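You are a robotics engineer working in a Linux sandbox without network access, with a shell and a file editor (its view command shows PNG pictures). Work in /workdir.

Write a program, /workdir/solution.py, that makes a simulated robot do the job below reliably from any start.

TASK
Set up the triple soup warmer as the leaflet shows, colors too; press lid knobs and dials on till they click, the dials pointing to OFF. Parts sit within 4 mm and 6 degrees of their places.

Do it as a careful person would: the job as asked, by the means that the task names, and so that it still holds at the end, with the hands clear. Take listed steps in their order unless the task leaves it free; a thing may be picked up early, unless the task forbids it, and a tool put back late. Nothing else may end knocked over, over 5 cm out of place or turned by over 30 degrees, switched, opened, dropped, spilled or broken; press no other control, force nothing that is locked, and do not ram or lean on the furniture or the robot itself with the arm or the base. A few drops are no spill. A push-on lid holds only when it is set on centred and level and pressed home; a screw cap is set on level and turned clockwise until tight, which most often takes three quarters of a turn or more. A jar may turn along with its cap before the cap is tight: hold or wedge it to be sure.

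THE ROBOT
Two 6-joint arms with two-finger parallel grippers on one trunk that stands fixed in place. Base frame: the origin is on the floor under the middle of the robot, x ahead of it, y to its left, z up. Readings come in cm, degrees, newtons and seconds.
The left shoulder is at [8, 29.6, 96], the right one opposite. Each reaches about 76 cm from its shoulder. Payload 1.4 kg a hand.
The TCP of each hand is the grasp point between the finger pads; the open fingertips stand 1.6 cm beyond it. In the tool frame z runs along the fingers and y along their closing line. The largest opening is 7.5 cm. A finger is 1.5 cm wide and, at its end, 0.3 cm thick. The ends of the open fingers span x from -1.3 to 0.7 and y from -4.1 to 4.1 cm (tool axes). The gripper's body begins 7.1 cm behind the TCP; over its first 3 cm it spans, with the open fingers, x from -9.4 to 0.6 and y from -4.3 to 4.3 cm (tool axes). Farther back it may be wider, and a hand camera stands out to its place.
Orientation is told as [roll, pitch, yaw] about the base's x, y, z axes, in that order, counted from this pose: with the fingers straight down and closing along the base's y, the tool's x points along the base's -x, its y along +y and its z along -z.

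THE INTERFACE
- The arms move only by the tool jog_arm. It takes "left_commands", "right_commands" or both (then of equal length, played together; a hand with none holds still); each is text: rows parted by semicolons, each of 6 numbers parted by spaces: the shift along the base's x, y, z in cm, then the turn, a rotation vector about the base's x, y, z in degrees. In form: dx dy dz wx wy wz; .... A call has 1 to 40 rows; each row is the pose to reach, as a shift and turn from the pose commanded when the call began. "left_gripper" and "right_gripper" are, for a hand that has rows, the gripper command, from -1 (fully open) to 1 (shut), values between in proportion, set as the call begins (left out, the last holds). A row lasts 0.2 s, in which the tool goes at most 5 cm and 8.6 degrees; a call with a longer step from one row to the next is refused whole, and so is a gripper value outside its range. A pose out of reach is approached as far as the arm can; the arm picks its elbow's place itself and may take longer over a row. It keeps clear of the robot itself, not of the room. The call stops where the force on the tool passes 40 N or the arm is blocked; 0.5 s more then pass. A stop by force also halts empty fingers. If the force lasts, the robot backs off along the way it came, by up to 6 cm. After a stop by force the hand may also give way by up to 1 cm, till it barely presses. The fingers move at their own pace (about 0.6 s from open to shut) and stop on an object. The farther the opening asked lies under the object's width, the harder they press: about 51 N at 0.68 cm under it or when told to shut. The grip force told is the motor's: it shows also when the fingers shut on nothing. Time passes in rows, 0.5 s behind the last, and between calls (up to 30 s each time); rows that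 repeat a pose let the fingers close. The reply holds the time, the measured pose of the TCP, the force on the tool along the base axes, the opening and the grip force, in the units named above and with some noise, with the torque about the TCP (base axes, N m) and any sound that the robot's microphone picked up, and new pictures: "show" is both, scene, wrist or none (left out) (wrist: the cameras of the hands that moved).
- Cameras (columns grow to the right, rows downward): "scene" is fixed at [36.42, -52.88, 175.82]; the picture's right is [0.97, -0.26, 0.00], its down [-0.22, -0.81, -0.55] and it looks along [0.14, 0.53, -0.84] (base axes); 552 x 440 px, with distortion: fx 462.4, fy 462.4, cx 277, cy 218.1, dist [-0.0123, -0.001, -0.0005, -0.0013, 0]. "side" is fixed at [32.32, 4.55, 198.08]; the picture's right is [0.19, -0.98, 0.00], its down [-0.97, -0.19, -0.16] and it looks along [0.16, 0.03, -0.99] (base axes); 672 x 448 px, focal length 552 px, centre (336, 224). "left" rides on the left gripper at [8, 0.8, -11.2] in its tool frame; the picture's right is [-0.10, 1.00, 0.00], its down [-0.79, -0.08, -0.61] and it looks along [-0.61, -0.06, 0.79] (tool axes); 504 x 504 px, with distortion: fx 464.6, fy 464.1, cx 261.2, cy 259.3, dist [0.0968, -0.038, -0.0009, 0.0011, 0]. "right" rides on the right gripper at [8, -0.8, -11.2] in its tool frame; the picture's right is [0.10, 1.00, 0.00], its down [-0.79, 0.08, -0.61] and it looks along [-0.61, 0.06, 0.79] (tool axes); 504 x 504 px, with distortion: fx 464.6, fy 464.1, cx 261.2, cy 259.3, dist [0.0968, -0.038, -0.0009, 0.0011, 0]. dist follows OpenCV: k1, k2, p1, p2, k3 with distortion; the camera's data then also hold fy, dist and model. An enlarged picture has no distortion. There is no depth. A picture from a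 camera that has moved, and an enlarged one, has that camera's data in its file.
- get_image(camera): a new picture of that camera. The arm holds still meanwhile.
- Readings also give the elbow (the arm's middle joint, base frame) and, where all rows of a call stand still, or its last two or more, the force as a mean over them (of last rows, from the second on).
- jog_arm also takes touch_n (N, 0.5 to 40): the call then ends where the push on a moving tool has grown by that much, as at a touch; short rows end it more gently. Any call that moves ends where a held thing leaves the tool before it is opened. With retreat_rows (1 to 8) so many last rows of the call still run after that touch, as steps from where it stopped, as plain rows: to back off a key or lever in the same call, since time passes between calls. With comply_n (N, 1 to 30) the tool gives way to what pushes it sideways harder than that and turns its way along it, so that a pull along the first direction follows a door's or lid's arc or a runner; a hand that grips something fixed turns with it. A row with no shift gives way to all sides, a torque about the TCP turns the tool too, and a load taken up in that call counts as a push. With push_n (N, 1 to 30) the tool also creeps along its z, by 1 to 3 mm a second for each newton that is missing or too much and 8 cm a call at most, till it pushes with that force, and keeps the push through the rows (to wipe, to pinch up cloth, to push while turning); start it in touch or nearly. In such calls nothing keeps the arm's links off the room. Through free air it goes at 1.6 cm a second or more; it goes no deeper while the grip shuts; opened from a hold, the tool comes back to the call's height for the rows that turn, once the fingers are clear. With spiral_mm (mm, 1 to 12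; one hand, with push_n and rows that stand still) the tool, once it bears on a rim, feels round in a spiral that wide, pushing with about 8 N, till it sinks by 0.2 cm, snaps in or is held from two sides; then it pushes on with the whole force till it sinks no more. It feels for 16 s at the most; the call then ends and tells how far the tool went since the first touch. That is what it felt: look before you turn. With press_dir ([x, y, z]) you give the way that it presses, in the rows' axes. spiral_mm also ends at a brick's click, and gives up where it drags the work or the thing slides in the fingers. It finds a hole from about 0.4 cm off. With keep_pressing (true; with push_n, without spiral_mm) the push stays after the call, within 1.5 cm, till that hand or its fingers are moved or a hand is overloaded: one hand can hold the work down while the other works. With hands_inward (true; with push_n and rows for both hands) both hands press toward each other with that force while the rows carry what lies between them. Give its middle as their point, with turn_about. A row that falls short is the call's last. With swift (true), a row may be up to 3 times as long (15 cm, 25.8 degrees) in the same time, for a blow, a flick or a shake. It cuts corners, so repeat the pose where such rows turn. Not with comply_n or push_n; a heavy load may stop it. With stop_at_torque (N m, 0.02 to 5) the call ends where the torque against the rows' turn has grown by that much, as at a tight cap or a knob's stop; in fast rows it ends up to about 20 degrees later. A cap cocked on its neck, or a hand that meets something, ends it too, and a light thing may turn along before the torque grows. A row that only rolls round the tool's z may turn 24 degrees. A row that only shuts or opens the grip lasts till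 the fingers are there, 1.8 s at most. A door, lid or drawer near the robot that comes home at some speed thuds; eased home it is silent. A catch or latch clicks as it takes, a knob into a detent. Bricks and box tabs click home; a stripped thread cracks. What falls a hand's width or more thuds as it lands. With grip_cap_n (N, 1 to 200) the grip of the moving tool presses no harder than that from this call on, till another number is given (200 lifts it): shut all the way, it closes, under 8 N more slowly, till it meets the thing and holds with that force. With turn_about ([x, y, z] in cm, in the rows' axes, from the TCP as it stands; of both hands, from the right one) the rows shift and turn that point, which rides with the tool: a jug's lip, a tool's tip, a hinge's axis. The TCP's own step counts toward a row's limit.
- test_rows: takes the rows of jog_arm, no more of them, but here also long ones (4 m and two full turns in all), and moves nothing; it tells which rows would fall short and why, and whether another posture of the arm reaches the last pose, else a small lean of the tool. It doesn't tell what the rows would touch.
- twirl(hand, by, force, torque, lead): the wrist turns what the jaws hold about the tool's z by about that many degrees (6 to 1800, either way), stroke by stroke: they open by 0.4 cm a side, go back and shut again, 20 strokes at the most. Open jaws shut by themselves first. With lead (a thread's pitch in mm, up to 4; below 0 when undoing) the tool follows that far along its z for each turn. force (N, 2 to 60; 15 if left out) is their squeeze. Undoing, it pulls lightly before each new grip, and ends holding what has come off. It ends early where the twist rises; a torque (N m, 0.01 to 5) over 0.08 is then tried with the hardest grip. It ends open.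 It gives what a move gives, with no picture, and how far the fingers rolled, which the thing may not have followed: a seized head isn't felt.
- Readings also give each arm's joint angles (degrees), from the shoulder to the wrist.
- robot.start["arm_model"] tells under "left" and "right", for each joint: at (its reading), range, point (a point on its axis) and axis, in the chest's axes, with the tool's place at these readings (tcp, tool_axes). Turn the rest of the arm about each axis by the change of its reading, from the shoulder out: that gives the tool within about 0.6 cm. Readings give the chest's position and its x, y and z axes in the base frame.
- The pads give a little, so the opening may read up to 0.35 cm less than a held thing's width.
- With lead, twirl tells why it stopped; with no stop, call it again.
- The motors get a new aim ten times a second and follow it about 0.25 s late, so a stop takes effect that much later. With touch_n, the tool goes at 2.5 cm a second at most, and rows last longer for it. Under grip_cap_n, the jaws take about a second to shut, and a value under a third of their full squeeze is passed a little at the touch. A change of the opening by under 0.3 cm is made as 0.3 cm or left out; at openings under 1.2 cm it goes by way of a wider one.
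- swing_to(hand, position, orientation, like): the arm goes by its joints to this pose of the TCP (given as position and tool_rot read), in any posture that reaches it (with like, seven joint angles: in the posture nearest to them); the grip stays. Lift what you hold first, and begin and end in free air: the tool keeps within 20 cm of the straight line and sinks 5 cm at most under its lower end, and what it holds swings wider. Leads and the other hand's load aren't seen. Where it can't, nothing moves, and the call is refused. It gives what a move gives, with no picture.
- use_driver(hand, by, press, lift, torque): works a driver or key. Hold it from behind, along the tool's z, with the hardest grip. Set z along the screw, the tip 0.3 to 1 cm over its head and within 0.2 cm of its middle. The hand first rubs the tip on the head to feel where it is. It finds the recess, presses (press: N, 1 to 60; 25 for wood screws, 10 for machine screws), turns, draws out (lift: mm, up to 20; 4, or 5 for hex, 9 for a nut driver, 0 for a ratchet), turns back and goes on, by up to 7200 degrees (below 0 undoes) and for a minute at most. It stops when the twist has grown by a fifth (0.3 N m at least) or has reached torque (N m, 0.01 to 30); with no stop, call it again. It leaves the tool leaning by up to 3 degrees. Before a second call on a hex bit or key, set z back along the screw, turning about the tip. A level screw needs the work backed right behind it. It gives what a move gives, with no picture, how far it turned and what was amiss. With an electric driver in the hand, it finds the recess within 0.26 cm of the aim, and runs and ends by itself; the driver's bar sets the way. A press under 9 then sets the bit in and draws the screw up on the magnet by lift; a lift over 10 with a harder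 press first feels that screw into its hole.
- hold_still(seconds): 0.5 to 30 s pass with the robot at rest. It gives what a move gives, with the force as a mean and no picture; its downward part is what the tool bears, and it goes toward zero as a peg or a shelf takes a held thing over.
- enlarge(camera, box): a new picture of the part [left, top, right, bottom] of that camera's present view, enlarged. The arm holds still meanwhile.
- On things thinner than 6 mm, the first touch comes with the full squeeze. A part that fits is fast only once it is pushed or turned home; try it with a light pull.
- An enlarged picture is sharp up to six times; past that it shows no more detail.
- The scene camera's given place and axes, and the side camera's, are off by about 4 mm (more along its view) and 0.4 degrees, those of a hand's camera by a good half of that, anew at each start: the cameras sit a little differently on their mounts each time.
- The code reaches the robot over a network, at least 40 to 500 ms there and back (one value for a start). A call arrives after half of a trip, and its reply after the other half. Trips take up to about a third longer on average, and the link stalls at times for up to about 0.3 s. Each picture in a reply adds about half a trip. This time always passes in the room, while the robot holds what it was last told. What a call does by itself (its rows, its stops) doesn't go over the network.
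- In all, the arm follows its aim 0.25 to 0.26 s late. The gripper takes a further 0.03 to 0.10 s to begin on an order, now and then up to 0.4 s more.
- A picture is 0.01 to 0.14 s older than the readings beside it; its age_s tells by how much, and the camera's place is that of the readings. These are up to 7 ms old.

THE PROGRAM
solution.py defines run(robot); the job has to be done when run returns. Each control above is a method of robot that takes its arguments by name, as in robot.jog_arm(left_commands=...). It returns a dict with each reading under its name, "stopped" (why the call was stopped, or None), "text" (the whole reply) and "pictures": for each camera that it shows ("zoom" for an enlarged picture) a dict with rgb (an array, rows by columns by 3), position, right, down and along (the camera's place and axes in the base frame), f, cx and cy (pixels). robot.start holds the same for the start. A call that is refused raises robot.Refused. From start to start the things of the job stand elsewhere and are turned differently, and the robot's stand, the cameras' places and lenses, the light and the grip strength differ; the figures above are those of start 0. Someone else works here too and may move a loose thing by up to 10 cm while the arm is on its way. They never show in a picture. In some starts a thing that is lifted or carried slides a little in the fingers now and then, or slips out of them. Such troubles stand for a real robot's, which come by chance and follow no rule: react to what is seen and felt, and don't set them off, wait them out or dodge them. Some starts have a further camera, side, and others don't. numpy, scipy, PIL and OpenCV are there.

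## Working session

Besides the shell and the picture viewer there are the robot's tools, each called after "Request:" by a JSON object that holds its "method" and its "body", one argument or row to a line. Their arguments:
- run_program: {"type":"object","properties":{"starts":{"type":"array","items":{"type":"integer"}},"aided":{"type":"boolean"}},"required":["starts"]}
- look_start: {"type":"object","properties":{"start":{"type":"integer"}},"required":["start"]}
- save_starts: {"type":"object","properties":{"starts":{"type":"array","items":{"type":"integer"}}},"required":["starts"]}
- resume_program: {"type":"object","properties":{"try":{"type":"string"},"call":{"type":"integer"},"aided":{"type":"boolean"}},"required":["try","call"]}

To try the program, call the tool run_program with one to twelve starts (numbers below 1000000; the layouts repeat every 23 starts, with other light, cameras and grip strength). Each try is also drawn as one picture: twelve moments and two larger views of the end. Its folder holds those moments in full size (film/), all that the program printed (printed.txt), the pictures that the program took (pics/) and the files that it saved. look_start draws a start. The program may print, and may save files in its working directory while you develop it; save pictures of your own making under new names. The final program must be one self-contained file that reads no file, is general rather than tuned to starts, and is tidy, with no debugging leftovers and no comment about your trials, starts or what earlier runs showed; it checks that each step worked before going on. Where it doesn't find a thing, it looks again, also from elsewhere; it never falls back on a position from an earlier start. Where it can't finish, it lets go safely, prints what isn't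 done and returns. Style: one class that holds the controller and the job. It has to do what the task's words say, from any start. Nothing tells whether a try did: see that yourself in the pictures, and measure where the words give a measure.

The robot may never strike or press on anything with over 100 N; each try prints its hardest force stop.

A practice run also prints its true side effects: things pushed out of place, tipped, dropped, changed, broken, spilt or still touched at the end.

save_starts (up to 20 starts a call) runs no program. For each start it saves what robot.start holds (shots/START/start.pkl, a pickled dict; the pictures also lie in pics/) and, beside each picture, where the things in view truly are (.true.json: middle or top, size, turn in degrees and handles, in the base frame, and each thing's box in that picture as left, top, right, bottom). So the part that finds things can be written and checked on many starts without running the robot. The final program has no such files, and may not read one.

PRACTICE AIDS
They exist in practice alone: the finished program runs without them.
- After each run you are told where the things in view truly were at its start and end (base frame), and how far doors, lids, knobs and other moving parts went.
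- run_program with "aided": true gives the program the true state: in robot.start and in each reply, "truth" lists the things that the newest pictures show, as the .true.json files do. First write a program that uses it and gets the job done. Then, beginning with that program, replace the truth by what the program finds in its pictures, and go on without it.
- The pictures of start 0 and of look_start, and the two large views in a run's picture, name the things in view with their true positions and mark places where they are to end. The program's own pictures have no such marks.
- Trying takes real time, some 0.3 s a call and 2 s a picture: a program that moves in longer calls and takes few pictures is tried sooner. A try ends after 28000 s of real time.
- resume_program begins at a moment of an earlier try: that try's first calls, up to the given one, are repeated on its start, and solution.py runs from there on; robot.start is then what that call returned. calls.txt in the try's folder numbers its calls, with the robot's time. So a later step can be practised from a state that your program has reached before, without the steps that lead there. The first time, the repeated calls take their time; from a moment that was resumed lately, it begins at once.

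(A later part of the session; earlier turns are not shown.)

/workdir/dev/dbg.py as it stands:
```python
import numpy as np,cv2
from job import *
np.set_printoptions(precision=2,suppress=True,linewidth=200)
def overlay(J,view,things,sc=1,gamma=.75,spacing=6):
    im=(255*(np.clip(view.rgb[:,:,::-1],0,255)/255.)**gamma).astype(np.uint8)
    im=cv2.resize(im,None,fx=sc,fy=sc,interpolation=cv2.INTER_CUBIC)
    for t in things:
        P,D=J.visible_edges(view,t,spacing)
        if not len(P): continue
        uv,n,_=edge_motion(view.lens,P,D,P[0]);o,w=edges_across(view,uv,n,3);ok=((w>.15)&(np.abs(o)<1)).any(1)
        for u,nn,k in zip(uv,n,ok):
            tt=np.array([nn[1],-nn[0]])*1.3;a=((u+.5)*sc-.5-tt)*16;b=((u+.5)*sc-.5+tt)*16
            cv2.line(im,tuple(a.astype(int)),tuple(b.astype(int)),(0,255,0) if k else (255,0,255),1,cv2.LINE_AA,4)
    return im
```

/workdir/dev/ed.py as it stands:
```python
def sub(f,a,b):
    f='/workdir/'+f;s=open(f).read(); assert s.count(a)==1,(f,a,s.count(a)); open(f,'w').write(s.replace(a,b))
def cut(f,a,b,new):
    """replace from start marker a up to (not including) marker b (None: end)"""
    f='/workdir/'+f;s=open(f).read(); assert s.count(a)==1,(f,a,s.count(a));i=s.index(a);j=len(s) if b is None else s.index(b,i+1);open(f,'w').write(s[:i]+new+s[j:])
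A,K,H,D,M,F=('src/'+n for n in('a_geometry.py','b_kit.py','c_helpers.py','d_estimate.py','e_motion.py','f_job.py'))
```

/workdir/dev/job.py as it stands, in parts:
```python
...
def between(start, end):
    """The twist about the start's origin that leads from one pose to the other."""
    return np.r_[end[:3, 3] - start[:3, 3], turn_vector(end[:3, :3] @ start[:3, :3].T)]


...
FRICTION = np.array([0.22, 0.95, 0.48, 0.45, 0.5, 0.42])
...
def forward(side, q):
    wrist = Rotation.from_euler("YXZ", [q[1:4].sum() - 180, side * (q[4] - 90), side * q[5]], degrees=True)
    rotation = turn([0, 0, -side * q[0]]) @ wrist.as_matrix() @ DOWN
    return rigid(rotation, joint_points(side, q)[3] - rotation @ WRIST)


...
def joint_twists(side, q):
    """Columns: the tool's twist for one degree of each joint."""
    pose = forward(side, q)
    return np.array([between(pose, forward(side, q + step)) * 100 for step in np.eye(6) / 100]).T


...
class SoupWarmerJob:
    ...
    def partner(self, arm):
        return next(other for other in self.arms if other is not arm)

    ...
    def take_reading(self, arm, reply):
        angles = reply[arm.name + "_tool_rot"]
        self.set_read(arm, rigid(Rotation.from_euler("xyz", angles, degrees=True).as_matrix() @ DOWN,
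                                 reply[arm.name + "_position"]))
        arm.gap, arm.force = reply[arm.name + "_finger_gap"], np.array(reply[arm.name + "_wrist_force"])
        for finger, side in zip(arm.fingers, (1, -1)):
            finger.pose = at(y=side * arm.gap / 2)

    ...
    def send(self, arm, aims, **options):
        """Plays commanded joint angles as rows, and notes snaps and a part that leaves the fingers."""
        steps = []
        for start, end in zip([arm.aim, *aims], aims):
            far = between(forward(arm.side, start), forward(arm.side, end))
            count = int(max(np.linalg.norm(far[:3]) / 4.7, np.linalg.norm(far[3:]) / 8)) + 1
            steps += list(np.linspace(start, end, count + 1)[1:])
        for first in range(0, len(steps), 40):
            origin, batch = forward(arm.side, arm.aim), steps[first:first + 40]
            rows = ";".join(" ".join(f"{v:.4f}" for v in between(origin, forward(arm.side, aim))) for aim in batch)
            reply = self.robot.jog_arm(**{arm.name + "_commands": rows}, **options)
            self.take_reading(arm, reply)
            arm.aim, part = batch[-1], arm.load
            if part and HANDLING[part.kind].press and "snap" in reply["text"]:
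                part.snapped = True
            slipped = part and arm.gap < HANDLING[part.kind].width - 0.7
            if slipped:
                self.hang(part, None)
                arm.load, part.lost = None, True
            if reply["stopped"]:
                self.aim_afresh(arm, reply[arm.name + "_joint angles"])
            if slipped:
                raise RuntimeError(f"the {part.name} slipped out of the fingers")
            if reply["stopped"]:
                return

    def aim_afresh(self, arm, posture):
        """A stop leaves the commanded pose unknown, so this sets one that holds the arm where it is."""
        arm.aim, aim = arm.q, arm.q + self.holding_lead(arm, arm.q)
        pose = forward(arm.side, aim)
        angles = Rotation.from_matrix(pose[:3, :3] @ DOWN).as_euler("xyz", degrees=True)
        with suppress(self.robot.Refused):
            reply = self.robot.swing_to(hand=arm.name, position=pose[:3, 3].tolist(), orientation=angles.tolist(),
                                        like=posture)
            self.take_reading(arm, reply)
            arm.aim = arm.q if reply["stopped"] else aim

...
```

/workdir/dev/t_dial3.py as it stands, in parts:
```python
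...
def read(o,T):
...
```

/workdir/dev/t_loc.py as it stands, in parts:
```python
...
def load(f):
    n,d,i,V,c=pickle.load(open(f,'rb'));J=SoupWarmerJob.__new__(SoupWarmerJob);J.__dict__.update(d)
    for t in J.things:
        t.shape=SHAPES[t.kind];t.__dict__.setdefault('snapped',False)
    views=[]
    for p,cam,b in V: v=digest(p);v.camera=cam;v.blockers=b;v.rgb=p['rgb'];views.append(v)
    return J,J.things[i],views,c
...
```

```bash
cd /workdir; cat > dev/t_mv.py <<'E'
import sys,pickle,glob,numpy as np
np.set_printoptions(precision=2,suppress=True,linewidth=200,formatter={'float':lambda x:'%6.2f'%x})
M=pickle.load(open(glob.glob('/workdir/runs/%s*/moves.pkl'%sys.argv[1])[0],'rb'));lo,hi=map(int,sys.argv[2].split('-'))
for m in M:
    if lo<=m['n']<=hi: print(m['n'],m['side'],'%-8s'%m['who'],'%2d'%len(m['aims']),'daim',m['aims'][-1]-m['a0'],'dq',m['q']-m['q0'],'lead',m['aims'][-1]-m['q'],'sag',m['sag'])
E
python3 dev/t_mv.py 031_start117 486-535
```

```text
486 1 travel   30 daim [ 27.84   8.45  11.11 -20.36  -1.70  -1.88] dq [ 27.66   5.47  10.78 -19.13  -2.09  -2.44] lead [  0.32   0.39   1.58  -1.61   0.01   0.36] sag [  0.00  -0.32   0.31  -0.13   0.00   0.00]
488 1 move_straight  5 daim [  0.11   2.84   1.25  -4.14  -1.01  -0.82] dq [ -0.00   2.71   1.22  -3.90  -0.34  -0.22] lead [  0.38   0.41   1.77  -1.98  -0.75  -0.27] sag [  0.02  -0.37   0.47  -0.34  -0.10  -0.01]
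490 1 steer     4 daim [  0.12   0.33  -0.47   0.49  -0.24   1.01] dq [ -0.01   0.57  -0.12   0.04  -0.37   0.23] lead [  0.46   0.22   1.36  -1.54  -0.70   0.47] sag [  0.05  -0.40   0.63  -0.58  -0.13   0.02]
491 1 steer     4 daim [  0.01  -0.21  -0.44  -0.10  -0.12  -0.23] dq [ -0.02   0.25  -0.79   0.14  -0.31  -0.02] lead [  0.49  -0.24   1.71  -1.77  -0.51   0.25] sag [  0.09  -0.47   0.68  -0.68  -0.14   0.02]
492 1 steer     4 daim [ -0.04  -1.31  -0.79   1.84  -0.23  -0.02] dq [  0.02  -0.12   0.07   0.15  -0.22   0.09] lead [  0.43  -1.44   0.86  -0.08  -0.51   0.14] sag [  0.12  -0.47   0.68  -0.81  -0.12   0.02]
493 1 set_grip  1 daim [  0.00   0.00   0.00   0.00   0.00   0.00] dq [  0.01   0.10  -0.25   0.35   0.04  -0.07] lead [  0.41  -1.53   1.11  -0.44  -0.56   0.21] sag [  0.14  -0.47   0.68  -0.75  -0.10   0.02]
494 1 rise      5 daim [ -0.52  -2.06  -1.60   2.86   0.19  -0.02] dq [ -0.23  -1.70  -0.92   2.62   0.08  -0.02] lead [  0.12  -1.89   0.43  -0.20  -0.45   0.21] sag [  0.14  -0.51   0.66  -0.82  -0.10   0.03]
496 1 travel   39 daim [-41.70 -11.10  -1.68  15.43  -2.44  -4.09] dq [-41.47 -11.71  -5.04  18.11  -2.08  -3.75] lead [ -0.16  -1.37   4.00  -2.97  -0.88  -0.17] sag [  0.18  -0.60   0.71  -0.78  -0.10   0.03]
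498 1 move_straight  5 daim [ -0.03  -1.22   1.60  -2.01   0.17   0.82] dq [ -0.18  -0.20   2.19  -2.50  -0.11   0.37] lead [ -0.04  -2.38   3.46  -2.56  -0.66   0.27] sag [  0.16  -0.94   0.97  -1.07  -0.16   0.07]
501 1 steer     4 daim [  0.14   2.77  -1.64   2.33   1.37  -0.89] dq [  0.03   0.99  -0.62   0.79   0.63  -0.30] lead [  0.02  -0.63   2.59  -1.14   0.05  -0.31] sag [  0.16  -1.04   0.97  -1.06  -0.16   0.03]
502 1 steer     4 daim [  0.03   0.00  -1.37   1.02  -1.11   0.15] dq [  0.04   0.01  -0.09   0.28  -0.17   0.02] lead [  0.01  -0.64   1.30  -0.41  -0.90  -0.19] sag [  0.16  -1.04   0.97  -1.06  -0.21   0.04]
503 1 steer     4 daim [  0.04   0.00  -0.09   0.11  -0.04   0.02] dq [  0.02   0.04  -0.19   0.15  -0.05  -0.06] lead [  0.03  -0.69   1.41  -0.45  -0.89  -0.11] sag [  0.16  -1.04   0.97  -1.02  -0.25   0.04]
504 1 steer     4 daim [  0.02   0.00   0.13   0.18  -0.03   0.00] dq [ -0.03   0.02  -0.16   0.64   0.01  -0.05] lead [  0.08  -0.71   1.70  -0.92  -0.93  -0.06] sag [  0.16  -1.04   0.97  -1.00  -0.28   0.04]
505 1 move_straight  7 daim [ -0.24  -2.14   5.49  -6.95  -0.44   0.71] dq [ -0.14  -0.34   3.19  -5.04  -0.48   0.14] lead [ -0.02  -2.52   4.00  -2.84  -0.89   0.52] sag [  0.16  -1.04   0.97  -1.07  -0.31   0.04]
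506 1 push      3 daim [  0.24   2.61   0.50   3.09   0.76  -0.43] dq [  0.01   0.03   0.16  -0.09   0.11   0.00] lead [  0.21   0.07   4.34   0.34  -0.24   0.09] sag [  0.16  -1.04   0.97  -1.07  -0.31   0.04]
507 1 push     23 daim [  0.00   0.00  -0.00   0.00   0.00   0.00] dq [  0.20  -0.13   0.54  -0.92   0.14   0.10] lead [  0.01   0.20   3.80   1.26  -0.38  -0.02] sag [  0.16  -1.04   0.97  -1.07  -0.31   0.04]
508 1 move_straight  4 daim [ -0.22  -3.33  -4.08   1.18  -0.76  -0.40] dq [ -0.10   0.01  -2.91   4.01  -0.24  -0.04] lead [ -0.12  -3.14   2.62  -1.57  -0.90  -0.38] sag [  0.16  -1.04   0.97  -1.06  -0.31   0.04]
510 1 steer     4 daim [  0.18   1.57  -1.02   1.74   1.36  -0.15] dq [  0.05   0.13  -1.14   1.62   0.54  -0.23] lead [ -0.01  -1.65   2.70  -1.43  -0.07  -0.25] sag [  0.15  -1.04   0.97  -1.06  -0.33   0.04]
511 1 steer     4 daim [  0.05   1.87  -0.87   0.14  -0.06   0.11] dq [ -0.03   1.00  -0.59   0.09   0.07   0.04] lead [  0.07  -0.78   2.42  -1.37  -0.20  -0.18] sag [  0.15  -1.04   0.97  -1.06  -0.37   0.07]
512 1 steer     4 daim [  0.00  -1.40  -1.21   1.59  -1.06   0.04] dq [  0.11  -0.10  -0.31   0.63  -0.28   0.00] lead [ -0.05  -2.08   1.52  -0.41  -0.98  -0.14] sag [  0.15  -1.04   0.97  -1.06  -0.37   0.07]
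513 1 steer     4 daim [  0.09   0.56  -0.31   0.29   0.33   0.00] dq [ -0.05   0.21  -1.21   1.30   0.09  -0.05] lead [  0.09  -1.72   2.42  -1.42  -0.73  -0.09] sag [  0.15  -1.04   0.97  -1.02  -0.39   0.07]
514 1 steer     4 daim [  0.00   1.84  -0.65   0.14   0.09   0.00] dq [  0.05   0.79  -0.99   0.40  -0.00   0.11] lead [  0.04  -0.67   2.76  -1.69  -0.64  -0.20] sag [  0.15  -1.04   0.97  -1.06  -0.39   0.07]
515 1 move_straight  8 daim [ -0.43  -3.67   7.51  -8.07  -0.71   0.88] dq [ -0.19  -1.59   5.95  -6.95  -0.22   0.50] lead [ -0.20  -2.75   4.32  -2.80  -1.13   0.18] sag [  0.15  -1.04   0.97  -1.07  -0.39   0.07]
516 1 push      3 daim [  0.34   2.62   0.50   3.09   0.76  -0.42] dq [  0.13  -0.12   0.57  -0.44   0.06  -0.05] lead [  0.01  -0.01   4.26   0.74  -0.43  -0.19] sag [  0.15  -1.04   0.97  -1.07  -0.39   0.07]
517 1 push     23 daim [  0.00   0.00  -0.00   0.00   0.00   0.00] dq [ -0.01  -0.14   0.43  -0.59  -0.08  -0.07] lead [  0.02   0.13   3.82   1.34  -0.35  -0.12] sag [  0.15  -1.04   0.97  -1.07  -0.39   0.07]
518 1 move_straight  4 daim [ -0.22  -3.33  -4.09   1.18  -0.64  -0.41] dq [ -0.15  -0.51  -1.86   3.69  -0.15  -0.33] lead [ -0.05  -2.69   1.60  -1.17  -0.84  -0.20] sag [  0.15  -1.04   0.97  -1.06  -0.39   0.07]
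520 1 steer     4 daim [  0.12   1.16  -0.11   0.87   0.29   0.11] dq [ -0.01  -0.03  -0.44   0.82  -0.00   0.05] lead [  0.05  -1.48   1.97  -1.13  -0.63  -0.17] sag [  0.15  -1.04   0.97  -1.06  -0.38   0.10]
521 1 steer     4 daim [  0.00   1.65  -0.30  -0.59   0.00   0.05] dq [  0.01   0.93  -1.19   0.27  -0.05  -0.07] lead [  0.04  -0.77   2.86  -1.99  -0.58  -0.04] sag [  0.15  -1.04   0.97  -1.06  -0.38   0.10]
522 1 steer     4 daim [  0.01   0.00  -1.64   2.16   0.00   0.00] dq [ -0.00   0.24  -1.34   1.30  -0.03   0.07] lead [  0.04  -1.01   2.56  -1.13  -0.55  -0.11] sag [  0.15  -1.04   0.97  -1.06  -0.38   0.10]
523 1 steer     4 daim [  0.00   1.12  -0.81   1.02   0.00  -0.35] dq [ -0.05   0.82  -0.94   1.23  -0.05  -0.32] lead [  0.09  -0.71   2.68  -1.34  -0.50  -0.14] sag [  0.15  -1.04   0.97  -1.06  -0.38   0.10]
524 1 move_straight  7 daim [  0.36  -3.21   6.47  -7.78  -0.32   1.09] dq [  0.25  -1.56   5.61  -6.87   0.01   0.71] lead [  0.20  -2.36   3.54  -2.25  -0.84   0.24] sag [  0.15  -1.04   0.97  -1.07  -0.38   0.13]
525 1 push      3 daim [ -0.21   2.61   0.52   3.09   0.65  -0.47] dq [ -0.01   0.08   0.08   0.04   0.10  -0.02] lead [ -0.00   0.16   3.99   0.80  -0.29  -0.21] sag [  0.15  -1.04   0.97  -1.07  -0.38   0.13]
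526 1 push     23 daim [  0.00   0.00  -0.00   0.00   0.00   0.00] dq [ -0.06  -0.01   0.08  -0.18   0.16  -0.04] lead [  0.06   0.17   3.90   0.98  -0.45  -0.17] sag [  0.15  -1.04   0.97  -1.07  -0.38   0.13]
527 1 move_straight  4 daim [ -0.22  -3.33  -4.08   1.17  -0.76  -0.46] dq [ -0.17  -0.51  -1.25   2.48  -0.33  -0.24] lead [  0.01  -2.66   1.07  -0.32  -0.87  -0.39] sag [  0.15  -1.04   0.97  -1.07  -0.38   0.13]
529 1 steer     4 daim [  0.13   0.57   0.00   0.65   1.29  -0.00] dq [ -0.06   0.07  -0.98   1.37   0.48  -0.12] lead [  0.12  -2.19   2.18  -1.16  -0.15  -0.31] sag [  0.17  -1.04   0.97  -1.01  -0.38   0.11]
530 1 steer     4 daim [  0.00   2.26  -0.52   0.66  -0.03   0.21] dq [  0.02   0.39  -0.89   0.89  -0.00   0.08] lead [  0.09  -0.32   2.55  -1.39  -0.18  -0.18] sag [  0.17  -1.04   0.97  -1.06  -0.43   0.11]
531 1 steer     4 daim [  0.00   0.40  -0.88   0.10  -1.05   0.08] dq [  0.01   1.24  -1.40   0.89  -0.45  -0.02] lead [  0.08  -1.16   3.07  -2.17  -0.78  -0.08] sag [  0.17  -1.04   0.97  -1.06  -0.44   0.11]
532 1 steer     4 daim [  0.00  -1.00  -1.86   2.13   0.12  -0.36] dq [ -0.05  -0.10  -0.92   1.12   0.06  -0.20] lead [  0.13  -2.06   2.13  -1.16  -0.71  -0.24] sag [  0.17  -1.04   0.97  -1.06  -0.40   0.11]
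533 1 steer     4 daim [  0.00   0.54  -0.51   0.78   0.06  -0.12] dq [  0.03  -0.02  -0.76   0.88  -0.03  -0.06] lead [  0.10  -1.49   2.37  -1.26  -0.62  -0.30] sag [  0.17  -1.04   0.97  -1.06  -0.40   0.13]
534 1 move_straight  8 daim [ -0.15  -2.16   7.55  -8.79  -0.34   1.11] dq [ -0.08  -1.34   6.54  -8.01  -0.26   0.60] lead [  0.03  -2.32   3.39  -2.05  -0.70   0.21] sag [  0.17  -1.04   0.97  -1.07  -0.40   0.13]
535 1 push      3 daim [  0.24   2.62   0.49   3.12   0.66  -0.47] dq [  0.16   0.05   0.08   0.06   0.18  -0.04] lead [  0.11   0.25   3.80   1.01  -0.22  -0.22] sag [  0.17  -1.04   0.97  -1.07  -0.40   0.13]
```

```bash
cd /workdir; grep -n "TEXT" runs/031_start117/log.txt | cut -c1-220 | head -20; python3 dev/t_mv.py 031_start117 1-490 | awk '$2==1 && ($3=="travel"||$3=="park")' | cut -c1-20,125-230
```

```text
26:    TEXT 29 heard: snap
76:    TEXT 72 heard: snap
96:    TEXT 95 heard: snap
303:    TEXT 315 stopped in row 7 (left hand): the held thing left the tool; the commanded pose is now the measured one
425:    TEXT 425 stopped in row 8 (right hand): the held thing left the tool; the commanded pose is now the measured one
704:    TEXT 696 heard: snap
1 1 travel   14 daim  -0.69  -0.62  -0.69  -0.33  -0.14] sag [  0.00   0.00   0.00   0.00   0.00   0.00]
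4 1 travel   15 daim   1.18  -1.36   0.90   0.68   0.78] sag [  0.06   0.05  -0.03  -0.05   0.03   0.06]
6 1 travel   14 daim  -0.49   0.40  -0.47  -0.82  -0.13] sag [  0.10   0.09  -0.20   0.05   0.06   0.12]
14 1 travel   35 dai3   1.32   0.05  -0.66   0.34   0.06] sag [  0.06   0.16  -0.18   0.04  -0.01   0.15]
23 1 travel   38 dai5   0.65   0.48  -0.89  -0.42  -0.13] sag [  0.03   0.05  -0.03  -0.17  -0.01   0.03]
33 1 travel   32 dai2   0.65   0.98  -1.04   0.18  -0.10] sag [  0.00  -0.07   0.02   0.06   0.00   0.00]
37 1 travel   34 dai9  -0.68   0.44   0.34  -0.67  -0.19] sag [ -0.01   0.02  -0.27   0.15  -0.06  -0.04]
101 1 travel   22 da36   0.99  -0.30  -1.04   0.63   0.45] sag [ -0.02   0.07  -0.23   0.10  -0.08   0.01]
108 1 travel   32 da10   1.15   0.05  -0.70  -0.39  -0.17] sag [  0.09  -0.01  -0.25   0.03   0.00   0.01]
133 1 travel   25 da19   1.00   0.27  -0.57   0.59   0.03] sag [  0.00  -0.05  -0.04   0.05   0.00   0.00]
140 1 travel   16 da11   0.85  -0.42   0.16  -0.29  -0.16] sag [  0.02  -0.12  -0.07  -0.06  -0.00  -0.03]
151 1 travel   22 da00   0.80   0.24  -0.50   0.20   0.09] sag [  0.03   0.05  -0.18   0.18   0.00   0.07]
160 1 travel   24 da17   0.85   0.39  -0.81  -0.32  -0.27] sag [ -0.04  -0.13  -0.21  -0.02   0.02   0.03]
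171 1 travel   22 da13   0.68   0.48  -0.76   0.11  -0.13] sag [  0.00   0.01  -0.13   0.10   0.00   0.00]
179 1 travel   31 da23   1.18  -0.63  -0.45   0.53   0.12] sag [  0.09  -0.07  -0.22  -0.05   0.22  -0.00]
193 1 travel   28 da08   0.78   0.25  -0.77   0.33  -0.10] sag [  0.00  -0.07  -0.08   0.11   0.00   0.00]
202 1 travel   32 da11   1.29  -0.69  -0.03  -0.36  -0.34] sag [  0.10  -0.07  -0.14  -0.08   0.16  -0.01]
220 1 travel   29 da09   0.44   0.66  -0.84  -0.36  -0.38] sag [  0.00  -0.01  -0.16   0.14   0.00   0.00]
229 1 travel   38 da0.32   1.24  -0.25  -0.28   0.55   0.28] sag [  0.08  -0.14  -0.06  -0.07   0.05  -0.01]
245 1 travel   34 da13   1.07   0.37  -1.09  -0.09  -0.02] sag [  0.04  -0.09  -0.02   0.04   0.00   0.00]
254 1 travel   44 da17   0.81  -0.00  -1.37   0.27  -0.01] sag [  0.09  -0.50  -0.42  -0.84   0.07  -0.01]
269 1 travel   42 da04   1.08   0.23  -0.40  -0.26  -0.24] sag [  0.00  -0.07  -0.06   0.10   0.00   0.00]
278 1 travel   44 da27  -2.10   0.38  -3.53  -0.04   0.65] sag [  0.06  -1.39  -1.03  -1.87   0.27   0.07]
291 1 travel   26 da06   1.23   0.22  -0.61  -0.43  -0.08] sag [  0.00   0.03  -0.24   0.24   0.00   0.00]
298 1 travel   31 da38   0.18  -0.99  -2.98  -0.56   0.70] sag [  0.05  -1.37  -1.08  -2.58   0.12   0.10]
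310 1 travel   17 da18   1.56  -0.68   0.07  -0.48  -0.34] sag [  0.00  -0.07  -0.00   0.09   0.00   0.00]
318 1 travel   24 da68  -0.55   0.61   0.87  -0.98  -0.91] sag [  0.01   0.02  -0.42   0.27   0.01   0.00]
321 1 travel   17 da15   0.62   0.77  -1.02   0.42   0.31] sag [ -0.09   0.09  -0.31   0.30  -0.09  -0.10]
323 1 travel   17 da01  -0.74   0.45   0.61  -0.52  -0.15] sag [ -0.08   0.01   0.00   0.13  -0.09  -0.10]
326 1 travel   17 da47   0.94  -0.58  -0.39   0.77   0.47] sag [ -0.02   0.05  -0.00   0.13  -0.07  -0.02]
328 1 travel   17 da21  -0.77   0.43   0.53  -0.70  -0.42] sag [  0.03   0.04  -0.02  -0.06  -0.01  -0.01]
341 1 travel   19 da26   0.77  -0.21  -1.30   0.60   0.54] sag [  0.03   0.07  -0.03   0.15  -0.05  -0.01]
349 1 travel   51 da02  -0.37   0.01  -3.96   0.53  -0.51] sag [  0.05  -1.39  -1.10  -3.14  -0.05   0.02]
362 1 travel   25 da27  -0.67   0.58   0.57  -0.84  -0.41] sag [  0.00  -0.10  -0.01   0.09   0.00   0.00]
398 1 travel   33 da17   1.32  -0.30  -0.10   0.45   0.12] sag [ -0.01  -0.03   0.01   0.10  -0.07   0.00]
406 1 travel   46 da21   0.74   0.04  -1.42  -0.13  -0.13] sag [ -0.03  -0.48  -0.47  -0.62  -0.15  -0.07]
415 1 travel   17 da45  -0.65   0.47   0.80  -0.78  -0.82] sag [  0.00  -0.06   0.00   0.02   0.00   0.00]
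467 1 travel   33 da38   0.49   1.16  -1.35  -0.08   0.32] sag [ -0.05   0.01  -0.00   0.08  -0.06  -0.08]
476 1 travel   37 da09  -0.41   1.92  -2.52   0.11   0.23] sag [  0.20  -0.81   0.10  -1.22  -0.23  -0.00]
486 1 travel   30 da32   0.39   1.58  -1.61   0.01   0.36] sag [  0.00  -0.32   0.31  -0.13   0.00   0.00]
```

```bash
cd /workdir; cat > dev/t_mv2.py <<'E'
import sys,pickle,glob,numpy as np,re
sys.path.insert(0,'/workdir/dev')
from job import *
np.set_printoptions(precision=2,suppress=True,linewidth=200,formatter={'float':lambda x:'%6.2f'%x})
for d in sys.argv[1:]:
    d=glob.glob('/workdir/runs/%s*'%d)[0];M=pickle.load(open(d+'/moves.pkl','rb'))
    stops=[(int(m.group(1)),m.group(2)) for m in re.finditer(r'TEXT (\d+) stopped in row \d+ \((\w+)',open(d+'/log.txt').read())];print(d,stops)
    cuts=[0]+[s[0]+1 for s in stops]+[9999]
    for side in(1,-1):
        for lo,hi in zip(cuts,cuts[1:]):
            E=[];A=[];b=[]
            for m in M:
                if m['side']==side and lo<m['n']<hi and m['who']=='travel' and not m['load'] and len(m['aims'])>8:
                    way=m['aims'][-2]-m['aims'][-5];ok=np.abs(way)>.3
                    r=m['aims'][-1]-m['q']-np.sign(way)*FRICTION
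                    A.append(np.linalg.inv(joint_twists(side,m['q']))[ok]);b.append(r[ok])
            if A:
                A=np.vstack(A);b=np.concatenate(b);x=np.linalg.solve(A.T@A+np.diag([.1]*3+[.05]*3),A.T@b)
                last=[m for m in M if m['side']==side and m['n']<lo]
                print(' side',side,lo,hi,'n',len(b),'offset',x,'lead before',between(forward(side,last[-1]['q']),forward(side,last[-1]['aims'][-1])) if last else '')
E
python3 dev/t_mv2.py 031_start117 031_start108 031_start113; grep -n "swing_to" runs/031_start117/calls.txt | cut -c1-250
```

```text
/workdir/runs/031_start117 [(315, 'left'), (425, 'right')]
 side 1 0 316 n 62 offset [  0.20   0.04   0.15  -0.06  -0.39   0.09] lead before 
 side 1 316 426 n 49 offset [  0.04  -0.08   0.08   0.08  -0.19  -0.30] lead before [ -0.02  -0.19  -1.04  -0.87   0.29  -0.33]
 side 1 426 9999 n 30 offset [ -0.44  -0.35   0.02  -0.75   0.01  -0.35] lead before [ -0.43  -0.23   0.08  -0.54  -0.15  -0.44]
 side -1 0 316 n 57 offset [  0.08  -0.11   0.02  -0.04  -0.10  -0.01] lead before 
 side -1 316 426 n 21 offset [  0.23  -0.13   0.18   0.21  -0.58   0.08] lead before [ -0.18  -0.10  -0.04   0.17   0.05   0.19]
 side -1 426 9999 n 54 offset [  0.06  -0.07  -0.06   0.09   0.14  -0.05] lead before [  1.08   0.06   2.60   0.77  -3.11  -0.19]
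/workdir/runs/031_start108 [(288, 'left'), (291, 'left'), (367, 'left')]
 side 1 0 289 n 63 offset [  0.07  -0.10   0.12   0.09  -0.27  -0.32] lead before 
 side 1 292 368 n 42 offset [  0.01  -0.05   0.05  -0.09  -0.03   0.01] lead before [  1.56   0.85   5.77   4.37  -6.86  -0.18]
 side 1 368 9999 n 32 offset [  0.01  -0.07  -0.00  -0.21   0.17   0.00] lead before [  0.36  -0.61   2.77  -2.34  -1.30  -0.18]
 side -1 0 289 n 29 offset [ -0.02  -0.04   0.01   0.07  -0.01  -0.14] lead before 
 side -1 292 368 n 12 offset [ -0.14   0.21   0.15   0.05  -0.22  -0.03] lead before [ -0.51   0.17  -0.06   0.42   0.03   0.17]
 side -1 368 9999 n 36 offset [ -0.45   0.33   0.12   0.40  -0.34   0.39] lead before [ -0.60   0.42   0.07   0.52  -0.05   0.37]
/workdir/runs/031_start113 [(311, 'right')]
 side 1 0 312 n 69 offset [  0.12   0.04   0.16   0.02  -0.28   0.07] lead before 
 side 1 312 9999 n 21 offset [ -0.27  -0.44   0.12  -0.78   0.03  -0.38] lead before [ -0.39  -0.29   0.06  -0.56  -0.05  -0.13]
 side -1 0 312 n 35 offset [  0.12  -0.07   0.11   0.04  -0.23  -0.04] lead before 
 side -1 312 9999 n 45 offset [  0.07  -0.04   0.07   0.05  -0.12   0.10] lead before [  0.95  -0.15   2.07  -0.20  -2.95  -0.06]
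316:316 700.7 s swing_to
426:426 1001.2 s swing_to
```

```bash
cd /workdir; cat runs/0[2-3]*/log.txt | grep "TEXT" | grep -v "heard: snap$" | sed 's/TEXT [0-9]*//; s/row [0-9]*/row N/; s/[0-9.]* N/x N/' | sort | uniq -c | sort -rn | head -12 | cut -c1-250
cat > dev/t_mv3.py <<'E'
import sys,pickle,glob,numpy as np,re
sys.path.insert(0,'/workdir/dev')
from job import *
np.set_printoptions(precision=2,suppress=True,linewidth=200,formatter={'float':lambda x:'%5.2f'%x})
def off(M,side,lo,hi):
    A=[];b=[]
    for m in M:
        if m['side']==side and lo<m['n']<hi and m['who']=='travel' and not m['load'] and len(m['aims'])>8:
            way=m['aims'][-2]-m['aims'][-5];ok=np.abs(way)>.3
            A.append(np.linalg.inv(joint_twists(side,m['q']))[ok]);b.append((m['aims'][-1]-m['q']-np.sign(way)*FRICTION)[ok])
    if not A: return None,0
    A=np.vstack(A);b=np.concatenate(b);return np.linalg.solve(A.T@A+np.diag([.1]*3+[.05]*3),A.T@b),len(b)
for d in sorted(sum([glob.glob('/workdir/runs/%s*'%p) for p in sys.argv[1:]],[])):
    try: M=pickle.load(open(d+'/moves.pkl','rb'))
    except Exception: continue
    stops=[(int(m.group(1)),m.group(2),m.group(3)) for m in re.finditer(r'TEXT (\d+) stopped in row \d+ \((\w+) hand\): (.{22})',open(d+'/log.txt').read())]
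    if not stops: continue
    n,hand,why=stops[0];side=-1 if hand=='left' else 1;nxt=([s[0] for s in stops if s[0]>n+12]+[9999])[0]
    a,na=off(M,side,0,n);b,nb=off(M,side,n,nxt);last=[m for m in M if m['side']==side and m['n']<n]
    if na>15 and nb>15: print(d[-12:],n,hand,why,[s[2][:12] for s in stops[1:] if s[0]<=n+12],nb,'change',(b-a)[:3],'lead',between(forward(side,last[-1]['q']),forward(side,last[-1]['aims'][-1]))[:3])
E
python3 dev/t_mv3.py 02 03
```

```text
     47      stopped in rowx N (left hand): the arm was blocked; the commanded pose is now the measured one
     17      stopped in rowx N (right hand): the arm was blocked; the commanded pose is now the measured one
     14      heard: thud
      9      stopped in rowx N (left hand): the held thing left the tool; the commanded pose is now the measured one
      3      the left forearm leant on something, up to x N
      2      stopped in rowx N (right hand): the held thing left the tool; the commanded pose is now the measured one
      2      stopped in rowx N (left hand): the arm was blocked (hand on something outside); the commanded pose is now the measured one
      2      heard: popTraceback (most recent call last):
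  File "/workdir/dev/t_mv3.py", line 16, in <module>
    stops=[(int(m.group(1)),m.group(2),m.group(3)) for m in re.finditer(r'TEXT (\d+) stopped in row \d+ \((\w+) hand\): (.{22})',open(d+'/log.txt').read())]
                                                                                                                                 ~~~~^^^^^^^^^^^^^^
FileNotFoundError: [Errno 2] No such file or directory: '/workdir/runs/020_start2/log.txt'
```

```bash
cd /workdir; sed -i "s/try: M=pickle.load(open(d+'\/moves.pkl','rb'))/try: M=pickle.load(open(d+'\/moves.pkl','rb'));open(d+'\/log.txt')/" dev/t_mv3.py; python3 dev/t_mv3.py 02 03; grep -l "forearm leant\|hand on something" runs/0[2-3]*/log.txt
```

```text
/023_start10 39 left the arm was blocked; t [] 48 change [-0.07  0.09  0.23] lead [ 0.03  0.13  0.01]
/023_start11 83 right the arm was blocked; t [] 54 change [-0.16 -0.27  0.36] lead [-0.31 -0.23  0.17]
/023_start12 94 right the arm was blocked; t ['the arm was '] 50 change [-0.17 -0.13  0.26] lead [-0.30 -0.19  0.13]
/023_start13 80 right the arm was blocked; t [] 54 change [-0.15 -0.28  0.29] lead [-0.37 -0.28  0.11]
/023_start19 80 right the arm was blocked; t [] 64 change [-0.20 -0.30  0.25] lead [-0.25 -0.28  0.10]
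/023_start20 85 right the arm was blocked; t [] 52 change [-0.11 -0.33  0.34] lead [-0.41 -0.35  0.02]
/023_start22 35 left the arm was blocked; t [] 35 change [-0.01  0.03  0.36] lead [-0.06 -0.00  0.11]
s/023_start4 81 right the arm was blocked; t [] 56 change [-0.13 -0.27  0.32] lead [-0.25 -0.27  0.14]
/025_start39 305 left the arm was blocked; t ['the arm was '] 24 change [-0.01  0.07  0.16] lead [-0.32  0.15 -0.00]
/025_start40 325 left the arm was blocked; t [] 24 change [-0.07  0.01  0.03] lead [-0.27  0.16  0.06]
/027_start62 294 left the arm was blocked; t [] 24 change [-0.03 -0.09 -0.05] lead [-0.35  0.14 -0.03]
/027_start67 301 left the arm was blocked; t ['the arm was '] 36 change [-0.06 -0.01  0.08] lead [-0.39  0.17 -0.05]
030_start105 76 right the arm was blocked; t [] 66 change [-0.11 -0.27  0.27] lead [-0.38 -0.34  0.09]
030_start107 310 left the held thing left th [] 24 change [-0.11 -0.09  0.02] lead [-0.47  0.13 -0.10]
/030_start99 302 left the held thing left th [] 23 change [-0.07  0.11  0.05] lead [-0.42  0.11 -0.17]
031_start113 311 right the held thing left th [] 21 change [-0.39 -0.48 -0.03] lead [-0.39 -0.29  0.06]
031_start117 315 left the held thing left th [] 21 change [ 0.15 -0.02  0.16] lead [-0.18 -0.10 -0.04]
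runs/023_start16/log.txt
runs/026_start52/log.txt
```

```bash
cd /workdir; cp solution.py dev/wrapper_last.py; cat > solution.py <<'E'
import numpy as np
def run(robot):
    last=dict(robot.start)
    def jog(h,d,n=4):
        r=robot.jog_arm(**{h+'_commands':';'.join('%f %f %f 0 0 0'%tuple(np.array(d)*min(1,(i+1)/n)) for i in range(n+2))});last.update(r);return r
    for idle,act in(('right','left'),('left','right')):
        for kind in('none','swing','blocked'):
            jog(idle,(5,0,0));jog(idle,(-5,0,0));p0=np.array(last[idle+'_position']);out=[]
            for k in range(4):
                jog(idle,(5,0,0))
                if kind=='swing':
                    last.update(robot.swing_to(hand=act,position=last[act+'_position'],orientation=last[act+'_tool_rot'],like=last[act+'_joint angles']))
                if kind=='blocked':
                    a=np.array(last[act+'_position']);r=jog(act,(0,0,45),15);out.append(str(r['stopped'])[:24]);jog(act,a-last[act+'_position'],15)
                jog(idle,(-5,0,0));out.append((np.array(last[idle+'_position'])-p0).round(2).tolist())
            print(idle,kind,out)
E
```

```text
(no output)
```

Request:
{"method": "run_program", "body": {
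  "starts": [0]
}}

```text
start 0: the program ran to its end; ended at 151 s after 84 calls; force stops 0; side effects: none; picture: runs/032_start0/film.png
truly, at the start (base frame, cm): warmer base middle [64.3, 18.0, 77.6], turned -90.0 degrees; small cream crock middle [63.9, 49.6, 78.4], turned -88.0 degrees; small crock lid middle [63.7, -13.2, 76.8], turned -90.0 degrees; lid rest middle [46.1, 35.9, 78.9], turned -88.0 degrees; potato soup marker middle [47.0, 0.9, 76.7], turned -88.0 degrees; small red crock middle [49.1, 62.8, 78.4], turned -88.0 degrees; small crock lid middle [49.3, -26.8, 76.8], turned -90.0 degrees; lid rest middle [46.3, 28.9, 78.9], turned -88.0 degrees; chili soup marker middle [46.6, 14.9, 76.7], turned -88.0 degrees; small green crock middle [63.5, 63.2, 78.4], turned -88.0 degrees; small crock lid middle [63.7, -26.8, 76.8], turned -90.0 degrees; lid rest middle [46.5, 21.9, 78.9], turned -88.0 degrees; pea soup marker middle [46.8, 7.9, 76.7], turned -88.0 degrees; steel spoon cup middle [49.5, 49.3, 78.8], turned -88.0 degrees; black lid knob middle [52.0, -9.0, 76.0], turned -90.0 degrees; white heat dial middle [46.0, -9.0, 75.7], turned -65.0 degrees
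truly, at the end (base frame, cm): warmer base middle [64.3, 18.0, 77.6], turned -90.0 degrees; small cream crock middle [63.9, 49.6, 78.4], turned -88.0 degrees; small crock lid middle [63.7, -13.2, 76.8], turned -90.0 degrees; lid rest middle [46.1, 35.9, 78.9], turned -88.0 degrees; potato soup marker middle [47.0, 0.9, 76.7], turned -88.0 degrees; small red crock middle [49.1, 62.8, 78.4], turned -88.0 degrees; small crock lid middle [49.3, -26.8, 76.8], turned -90.0 degrees; lid rest middle [46.3, 28.9, 78.9], turned -88.0 degrees; chili soup marker middle [46.6, 14.9, 76.7], turned -88.0 degrees; small green crock middle [63.5, 63.2, 78.4], turned -88.0 degrees; small crock lid middle [63.7, -26.8, 76.8], turned -90.0 degrees; lid rest middle [46.5, 21.9, 78.9], turned -88.0 degrees; pea soup marker middle [46.8, 7.9, 76.7], turned -88.0 degrees; steel spoon cup middle [49.5, 49.3, 78.8], turned -88.0 degrees; black lid knob middle [52.0, -9.0, 76.0], turned -90.0 degrees; white heat dial middle [46.0, -9.0, 75.7], turned -65.0 degrees
right none [[0.13, -0.19, -0.04], [0.06, -0.13, -0.08], [-0.05, -0.03, -0.17], [0.03, -0.03, -0.19]]
right swing [[0.14, 0.02, 0.01], [0.08, 0.02, 0.0], [0.01, 0.07, -0.12], [0.16, 0.04, 0.06]]
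right blocked ['None', [-0.01, 0.06, -0.05], 'None', [0.03, 0.01, -0.06], 'None', [-0.17, -0.08, 0.05], 'None', [-0.04, -0.14, 0.11]]
left none [[0.11, 0.06, 0.15], [0.06, 0.05, 0.05], [0.07, 0.0, 0.03], [0.18, 0.07, 0.04]]
left swing [[0.01, 0.05, 0.09], [-0.02, 0.1, 0.06], [0.07, 0.03, 0.18], [0.01, -0.05, 0.08]]
left blocked ['None', [-0.02, 0.12, 0.0], 'None', [0.04, -0.02, 0.09], 'None', [0.0, -0.09, 0.17], 'None', [-0.05, -0.09, 0.09]]
```

```bash
cd /workdir; cp dev/wrapper_last.py solution.py; cd dev; python3 - <<'E'
from ed import *
sub(M,"""                self.aim_afresh(arm, reply[arm.name + "_joint angles"])
""","""                self.aim_afresh(arm)
                self.aim_afresh(self.partner(arm))
""")
sub(M,'''    def aim_afresh(self, arm, posture):
        """A stop leaves the commanded pose unknown, so this sets one that holds the arm where it is."""''','''    def aim_afresh(self, arm):
        """A stop leaves both commanded poses unknown, so this sets one that holds an arm where it is."""''')
sub(M,"like=posture)","like=arm.posture)")
sub(D,"""        arm.gap, arm.force = reply[arm.name + "_finger_gap"], np.array(reply[arm.name + "_wrist_force"])
""","""        arm.gap, arm.posture = reply[arm.name + "_finger_gap"], reply[arm.name + "_joint angles"]
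""")
E
cd ..; grep -n "\.force" src/*.py dev/devrun.py | cut -c1-80; cat runs/0{27,29,30,31}*/log.txt | grep FINAL | awk '{k=$2; v=$4; n[k]++; s[k]+=v; if(v>m[k])m[k]=v; if(v>0.25)a[k]++; if(v>0.3)b[k]++} END{for(k in n) print k,n[k],"mean",s[k]/n[k],"max",m[k],">.25:",a[k]+0,">.3:",b[k]+0}'
n=$(grep -n "NOT SEATED" runs/031_start118/log.txt | head -1 | cut -d: -f1); sed -n "$((n-10)),$((n+18))p" runs/031_start118/log.txt | cut -c1-190
```

```text
dev/devrun.py:64:        finally: s.moves.append(dict(n=s.robot.n,side=arm.side,
dev/devrun.py:68:        r=super().push(arm,pose,forces);s.log('  push',np.array
dev/devrun.py:70:        s.log('  lower from',s.offset(arm,pose));r=super().lowe
dial 120 mean 0.00783333 max 0.02 >.25: 0 >.3: 0
crock 126 mean 0.175476 max 0.27 >.25: 2 >.3: 0
lid 119 mean 0.151681 max 0.35 >.25: 7 >.3: 2
rest 108 mean 0.0541667 max 0.11 >.25: 0 >.3: 0
marker 108 mean 0.0446296 max 0.09 >.25: 0 >.3: 0
knob 111 mean 0.145676 max 0.35 >.25: 8 >.3: 4
cup 39 mean 0.0935897 max 0.21 >.25: 0 >.3: 0
355 t747   grip 0 -> 1.68
357 t748   see left li56 | lid [2.50 0.00 2.30 | -42.0 -114.8 24.4] sd[0.1  0.09 0.05] inhand [2.50 0.00 2.30 | -42.0 -114.8 24.4]
360 t762   see left re47 re30! cu54 wa76 cr59 li83 cr91 li63 | lid [0.34 -0.19 9.84 | -0.1 -0.5 87.8] sd[0.06 0.07 0.03] inhand [2.51 -0.00 2.27 | -42.1 -114.7 24.3]
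362 t765   see left re47 re15! li90 wa54 cr33! cr67 li63 | lid [0.18 -0.09 8.34 | -0.1 -0.4 87.9] sd[0.05 0.06 0.02] inhand [2.52 -0.01 2.26 | -42.1 -114.6 24.3]
364 t769   steer 2 [-0.03  0.2  -0.7   0.14  0.23  0.1 ] -> [ 0.03 -0.03 -0.15 -0.58  0.17  0.06]
364 t769   lower from [-0.03  0.03  1.25]
366 t772   push [-0. -0. -4.] 1 F [-1.7 -0.3  3.7] off [-0.2   0.02 -0.16]
366 t772   lower True off [-0.2   0.02 -0.16  0.02  0.57  0.15] F [-1.7 -0.3  3.7]
367 t774   grip 3.8 -> 3.78
369 t776   see left re45 re50 cu70 wa82 cr65 li84 cr76 li73 | lid [-0.76 -0.81 6.52 | 0.2 -0.1 86.7] sd[0.06 0.07 0.03]
369 t776 NOT SEATED lid [-0.76 -0.81 0.08 | 0.2 -0.1 86.7]
369 t776 CHECKPOINT lid real 1248 cpu 181 20:48:06
369 t776 PICK lid [63.60 -12.91 74.79 | -0.1 -0.3 0.4] right cost 0.5 tilt 38 az 16->24 drop 0.1 to [ 43.96 -11.93  78.42] RELAY lean 0->0
372 t795   see right re67 wa70 li90 | lid [7.21 6.79 0.79 | -0.1 -0.3 0.0] sd[0.11 0.14 0.01]
372 t795   steer 0 [ 0.2   0.18  0.07 -0.12 -0.42  0.19] -> [ 0.2   0.18  0.07 -0.12 -0.42  0.19]
374 t798   see right re49! wa73 li71 | lid [7.21 6.79 0.79 | -0.1 -0.3 -0.0] sd[0.11 0.14 0.01]
374 t798   steer 0 [-0.01  0.11 -0.2   0.1  -0.27 -0.16] -> [-0.01  0.11 -0.2   0.1  -0.27 -0.16]
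375 t800   grip 0 -> 1.66
377 t802   see right re73 wa64 li79 | lid [1.72 -0.01 3.29 | 20.0 -141.3 -7.1] sd[0.09 0.05 0.08] inhand [1.72 -0.01 3.29 | 20.0 -141.3 -7.1]
379 t810   see right wa78 re56 li33! kn82 cr68 re83 li85 | lid [-11.77 8.11 3.20 | 0.2 -0.4 7.5] sd[0.13 0.12 0.05] inhand [1.71 -0.01 3.29 | 20.0 -141.5 -7.1]
380 t810   see scene kn93 kn82 kn84 li91 | lid [-11.75 8.10 3.19 | 0.3 -0.4 7.5] sd[0.11 0.12 0.04] inhand [1.71 -0.01 3.29 | 20.0 -141.5 -7.1]
382 t815   see right wa48 cr68 li42! kn72 ma80 kn76 li82 | lid [-12.06 8.08 1.39 | -0.2 0.7 8.1] sd[0.12 0.12 0.03] inhand [1.72 -0.02 3.29 | 20.0 -141.4 -7.1]
382 t815   steer 0 [ 0.16  0.06 -0.14  0.27 -0.73 -0.15] -> [ 0.16  0.06 -0.14  0.27 -0.73 -0.15]
382 t815   lower from [-0.16 -0.06  0.54]
383 t818   lower True off [ 0.07  0.    0.07 -0.04  0.16 -0.12] F [0.1 0.4 0. ]
384 t819   grip 3.8 -> 3.78
386 t821   see right wa78 re68 kn84 kn77 kn86 ma58 li94 | lid [-11.75 8.16 0.84 | -0.1 0.0 8.2] sd[0.11 0.11 0.05]
387 t821   see scene kn74 kn87 kn80 li99 | lid [-11.70 8.18 0.81 | -0.0 -0.1 7.6] sd[0.1  0.11 0.04]
387 t821 CHECKPOINT lid real 1317 cpu 198 20:49:50
```

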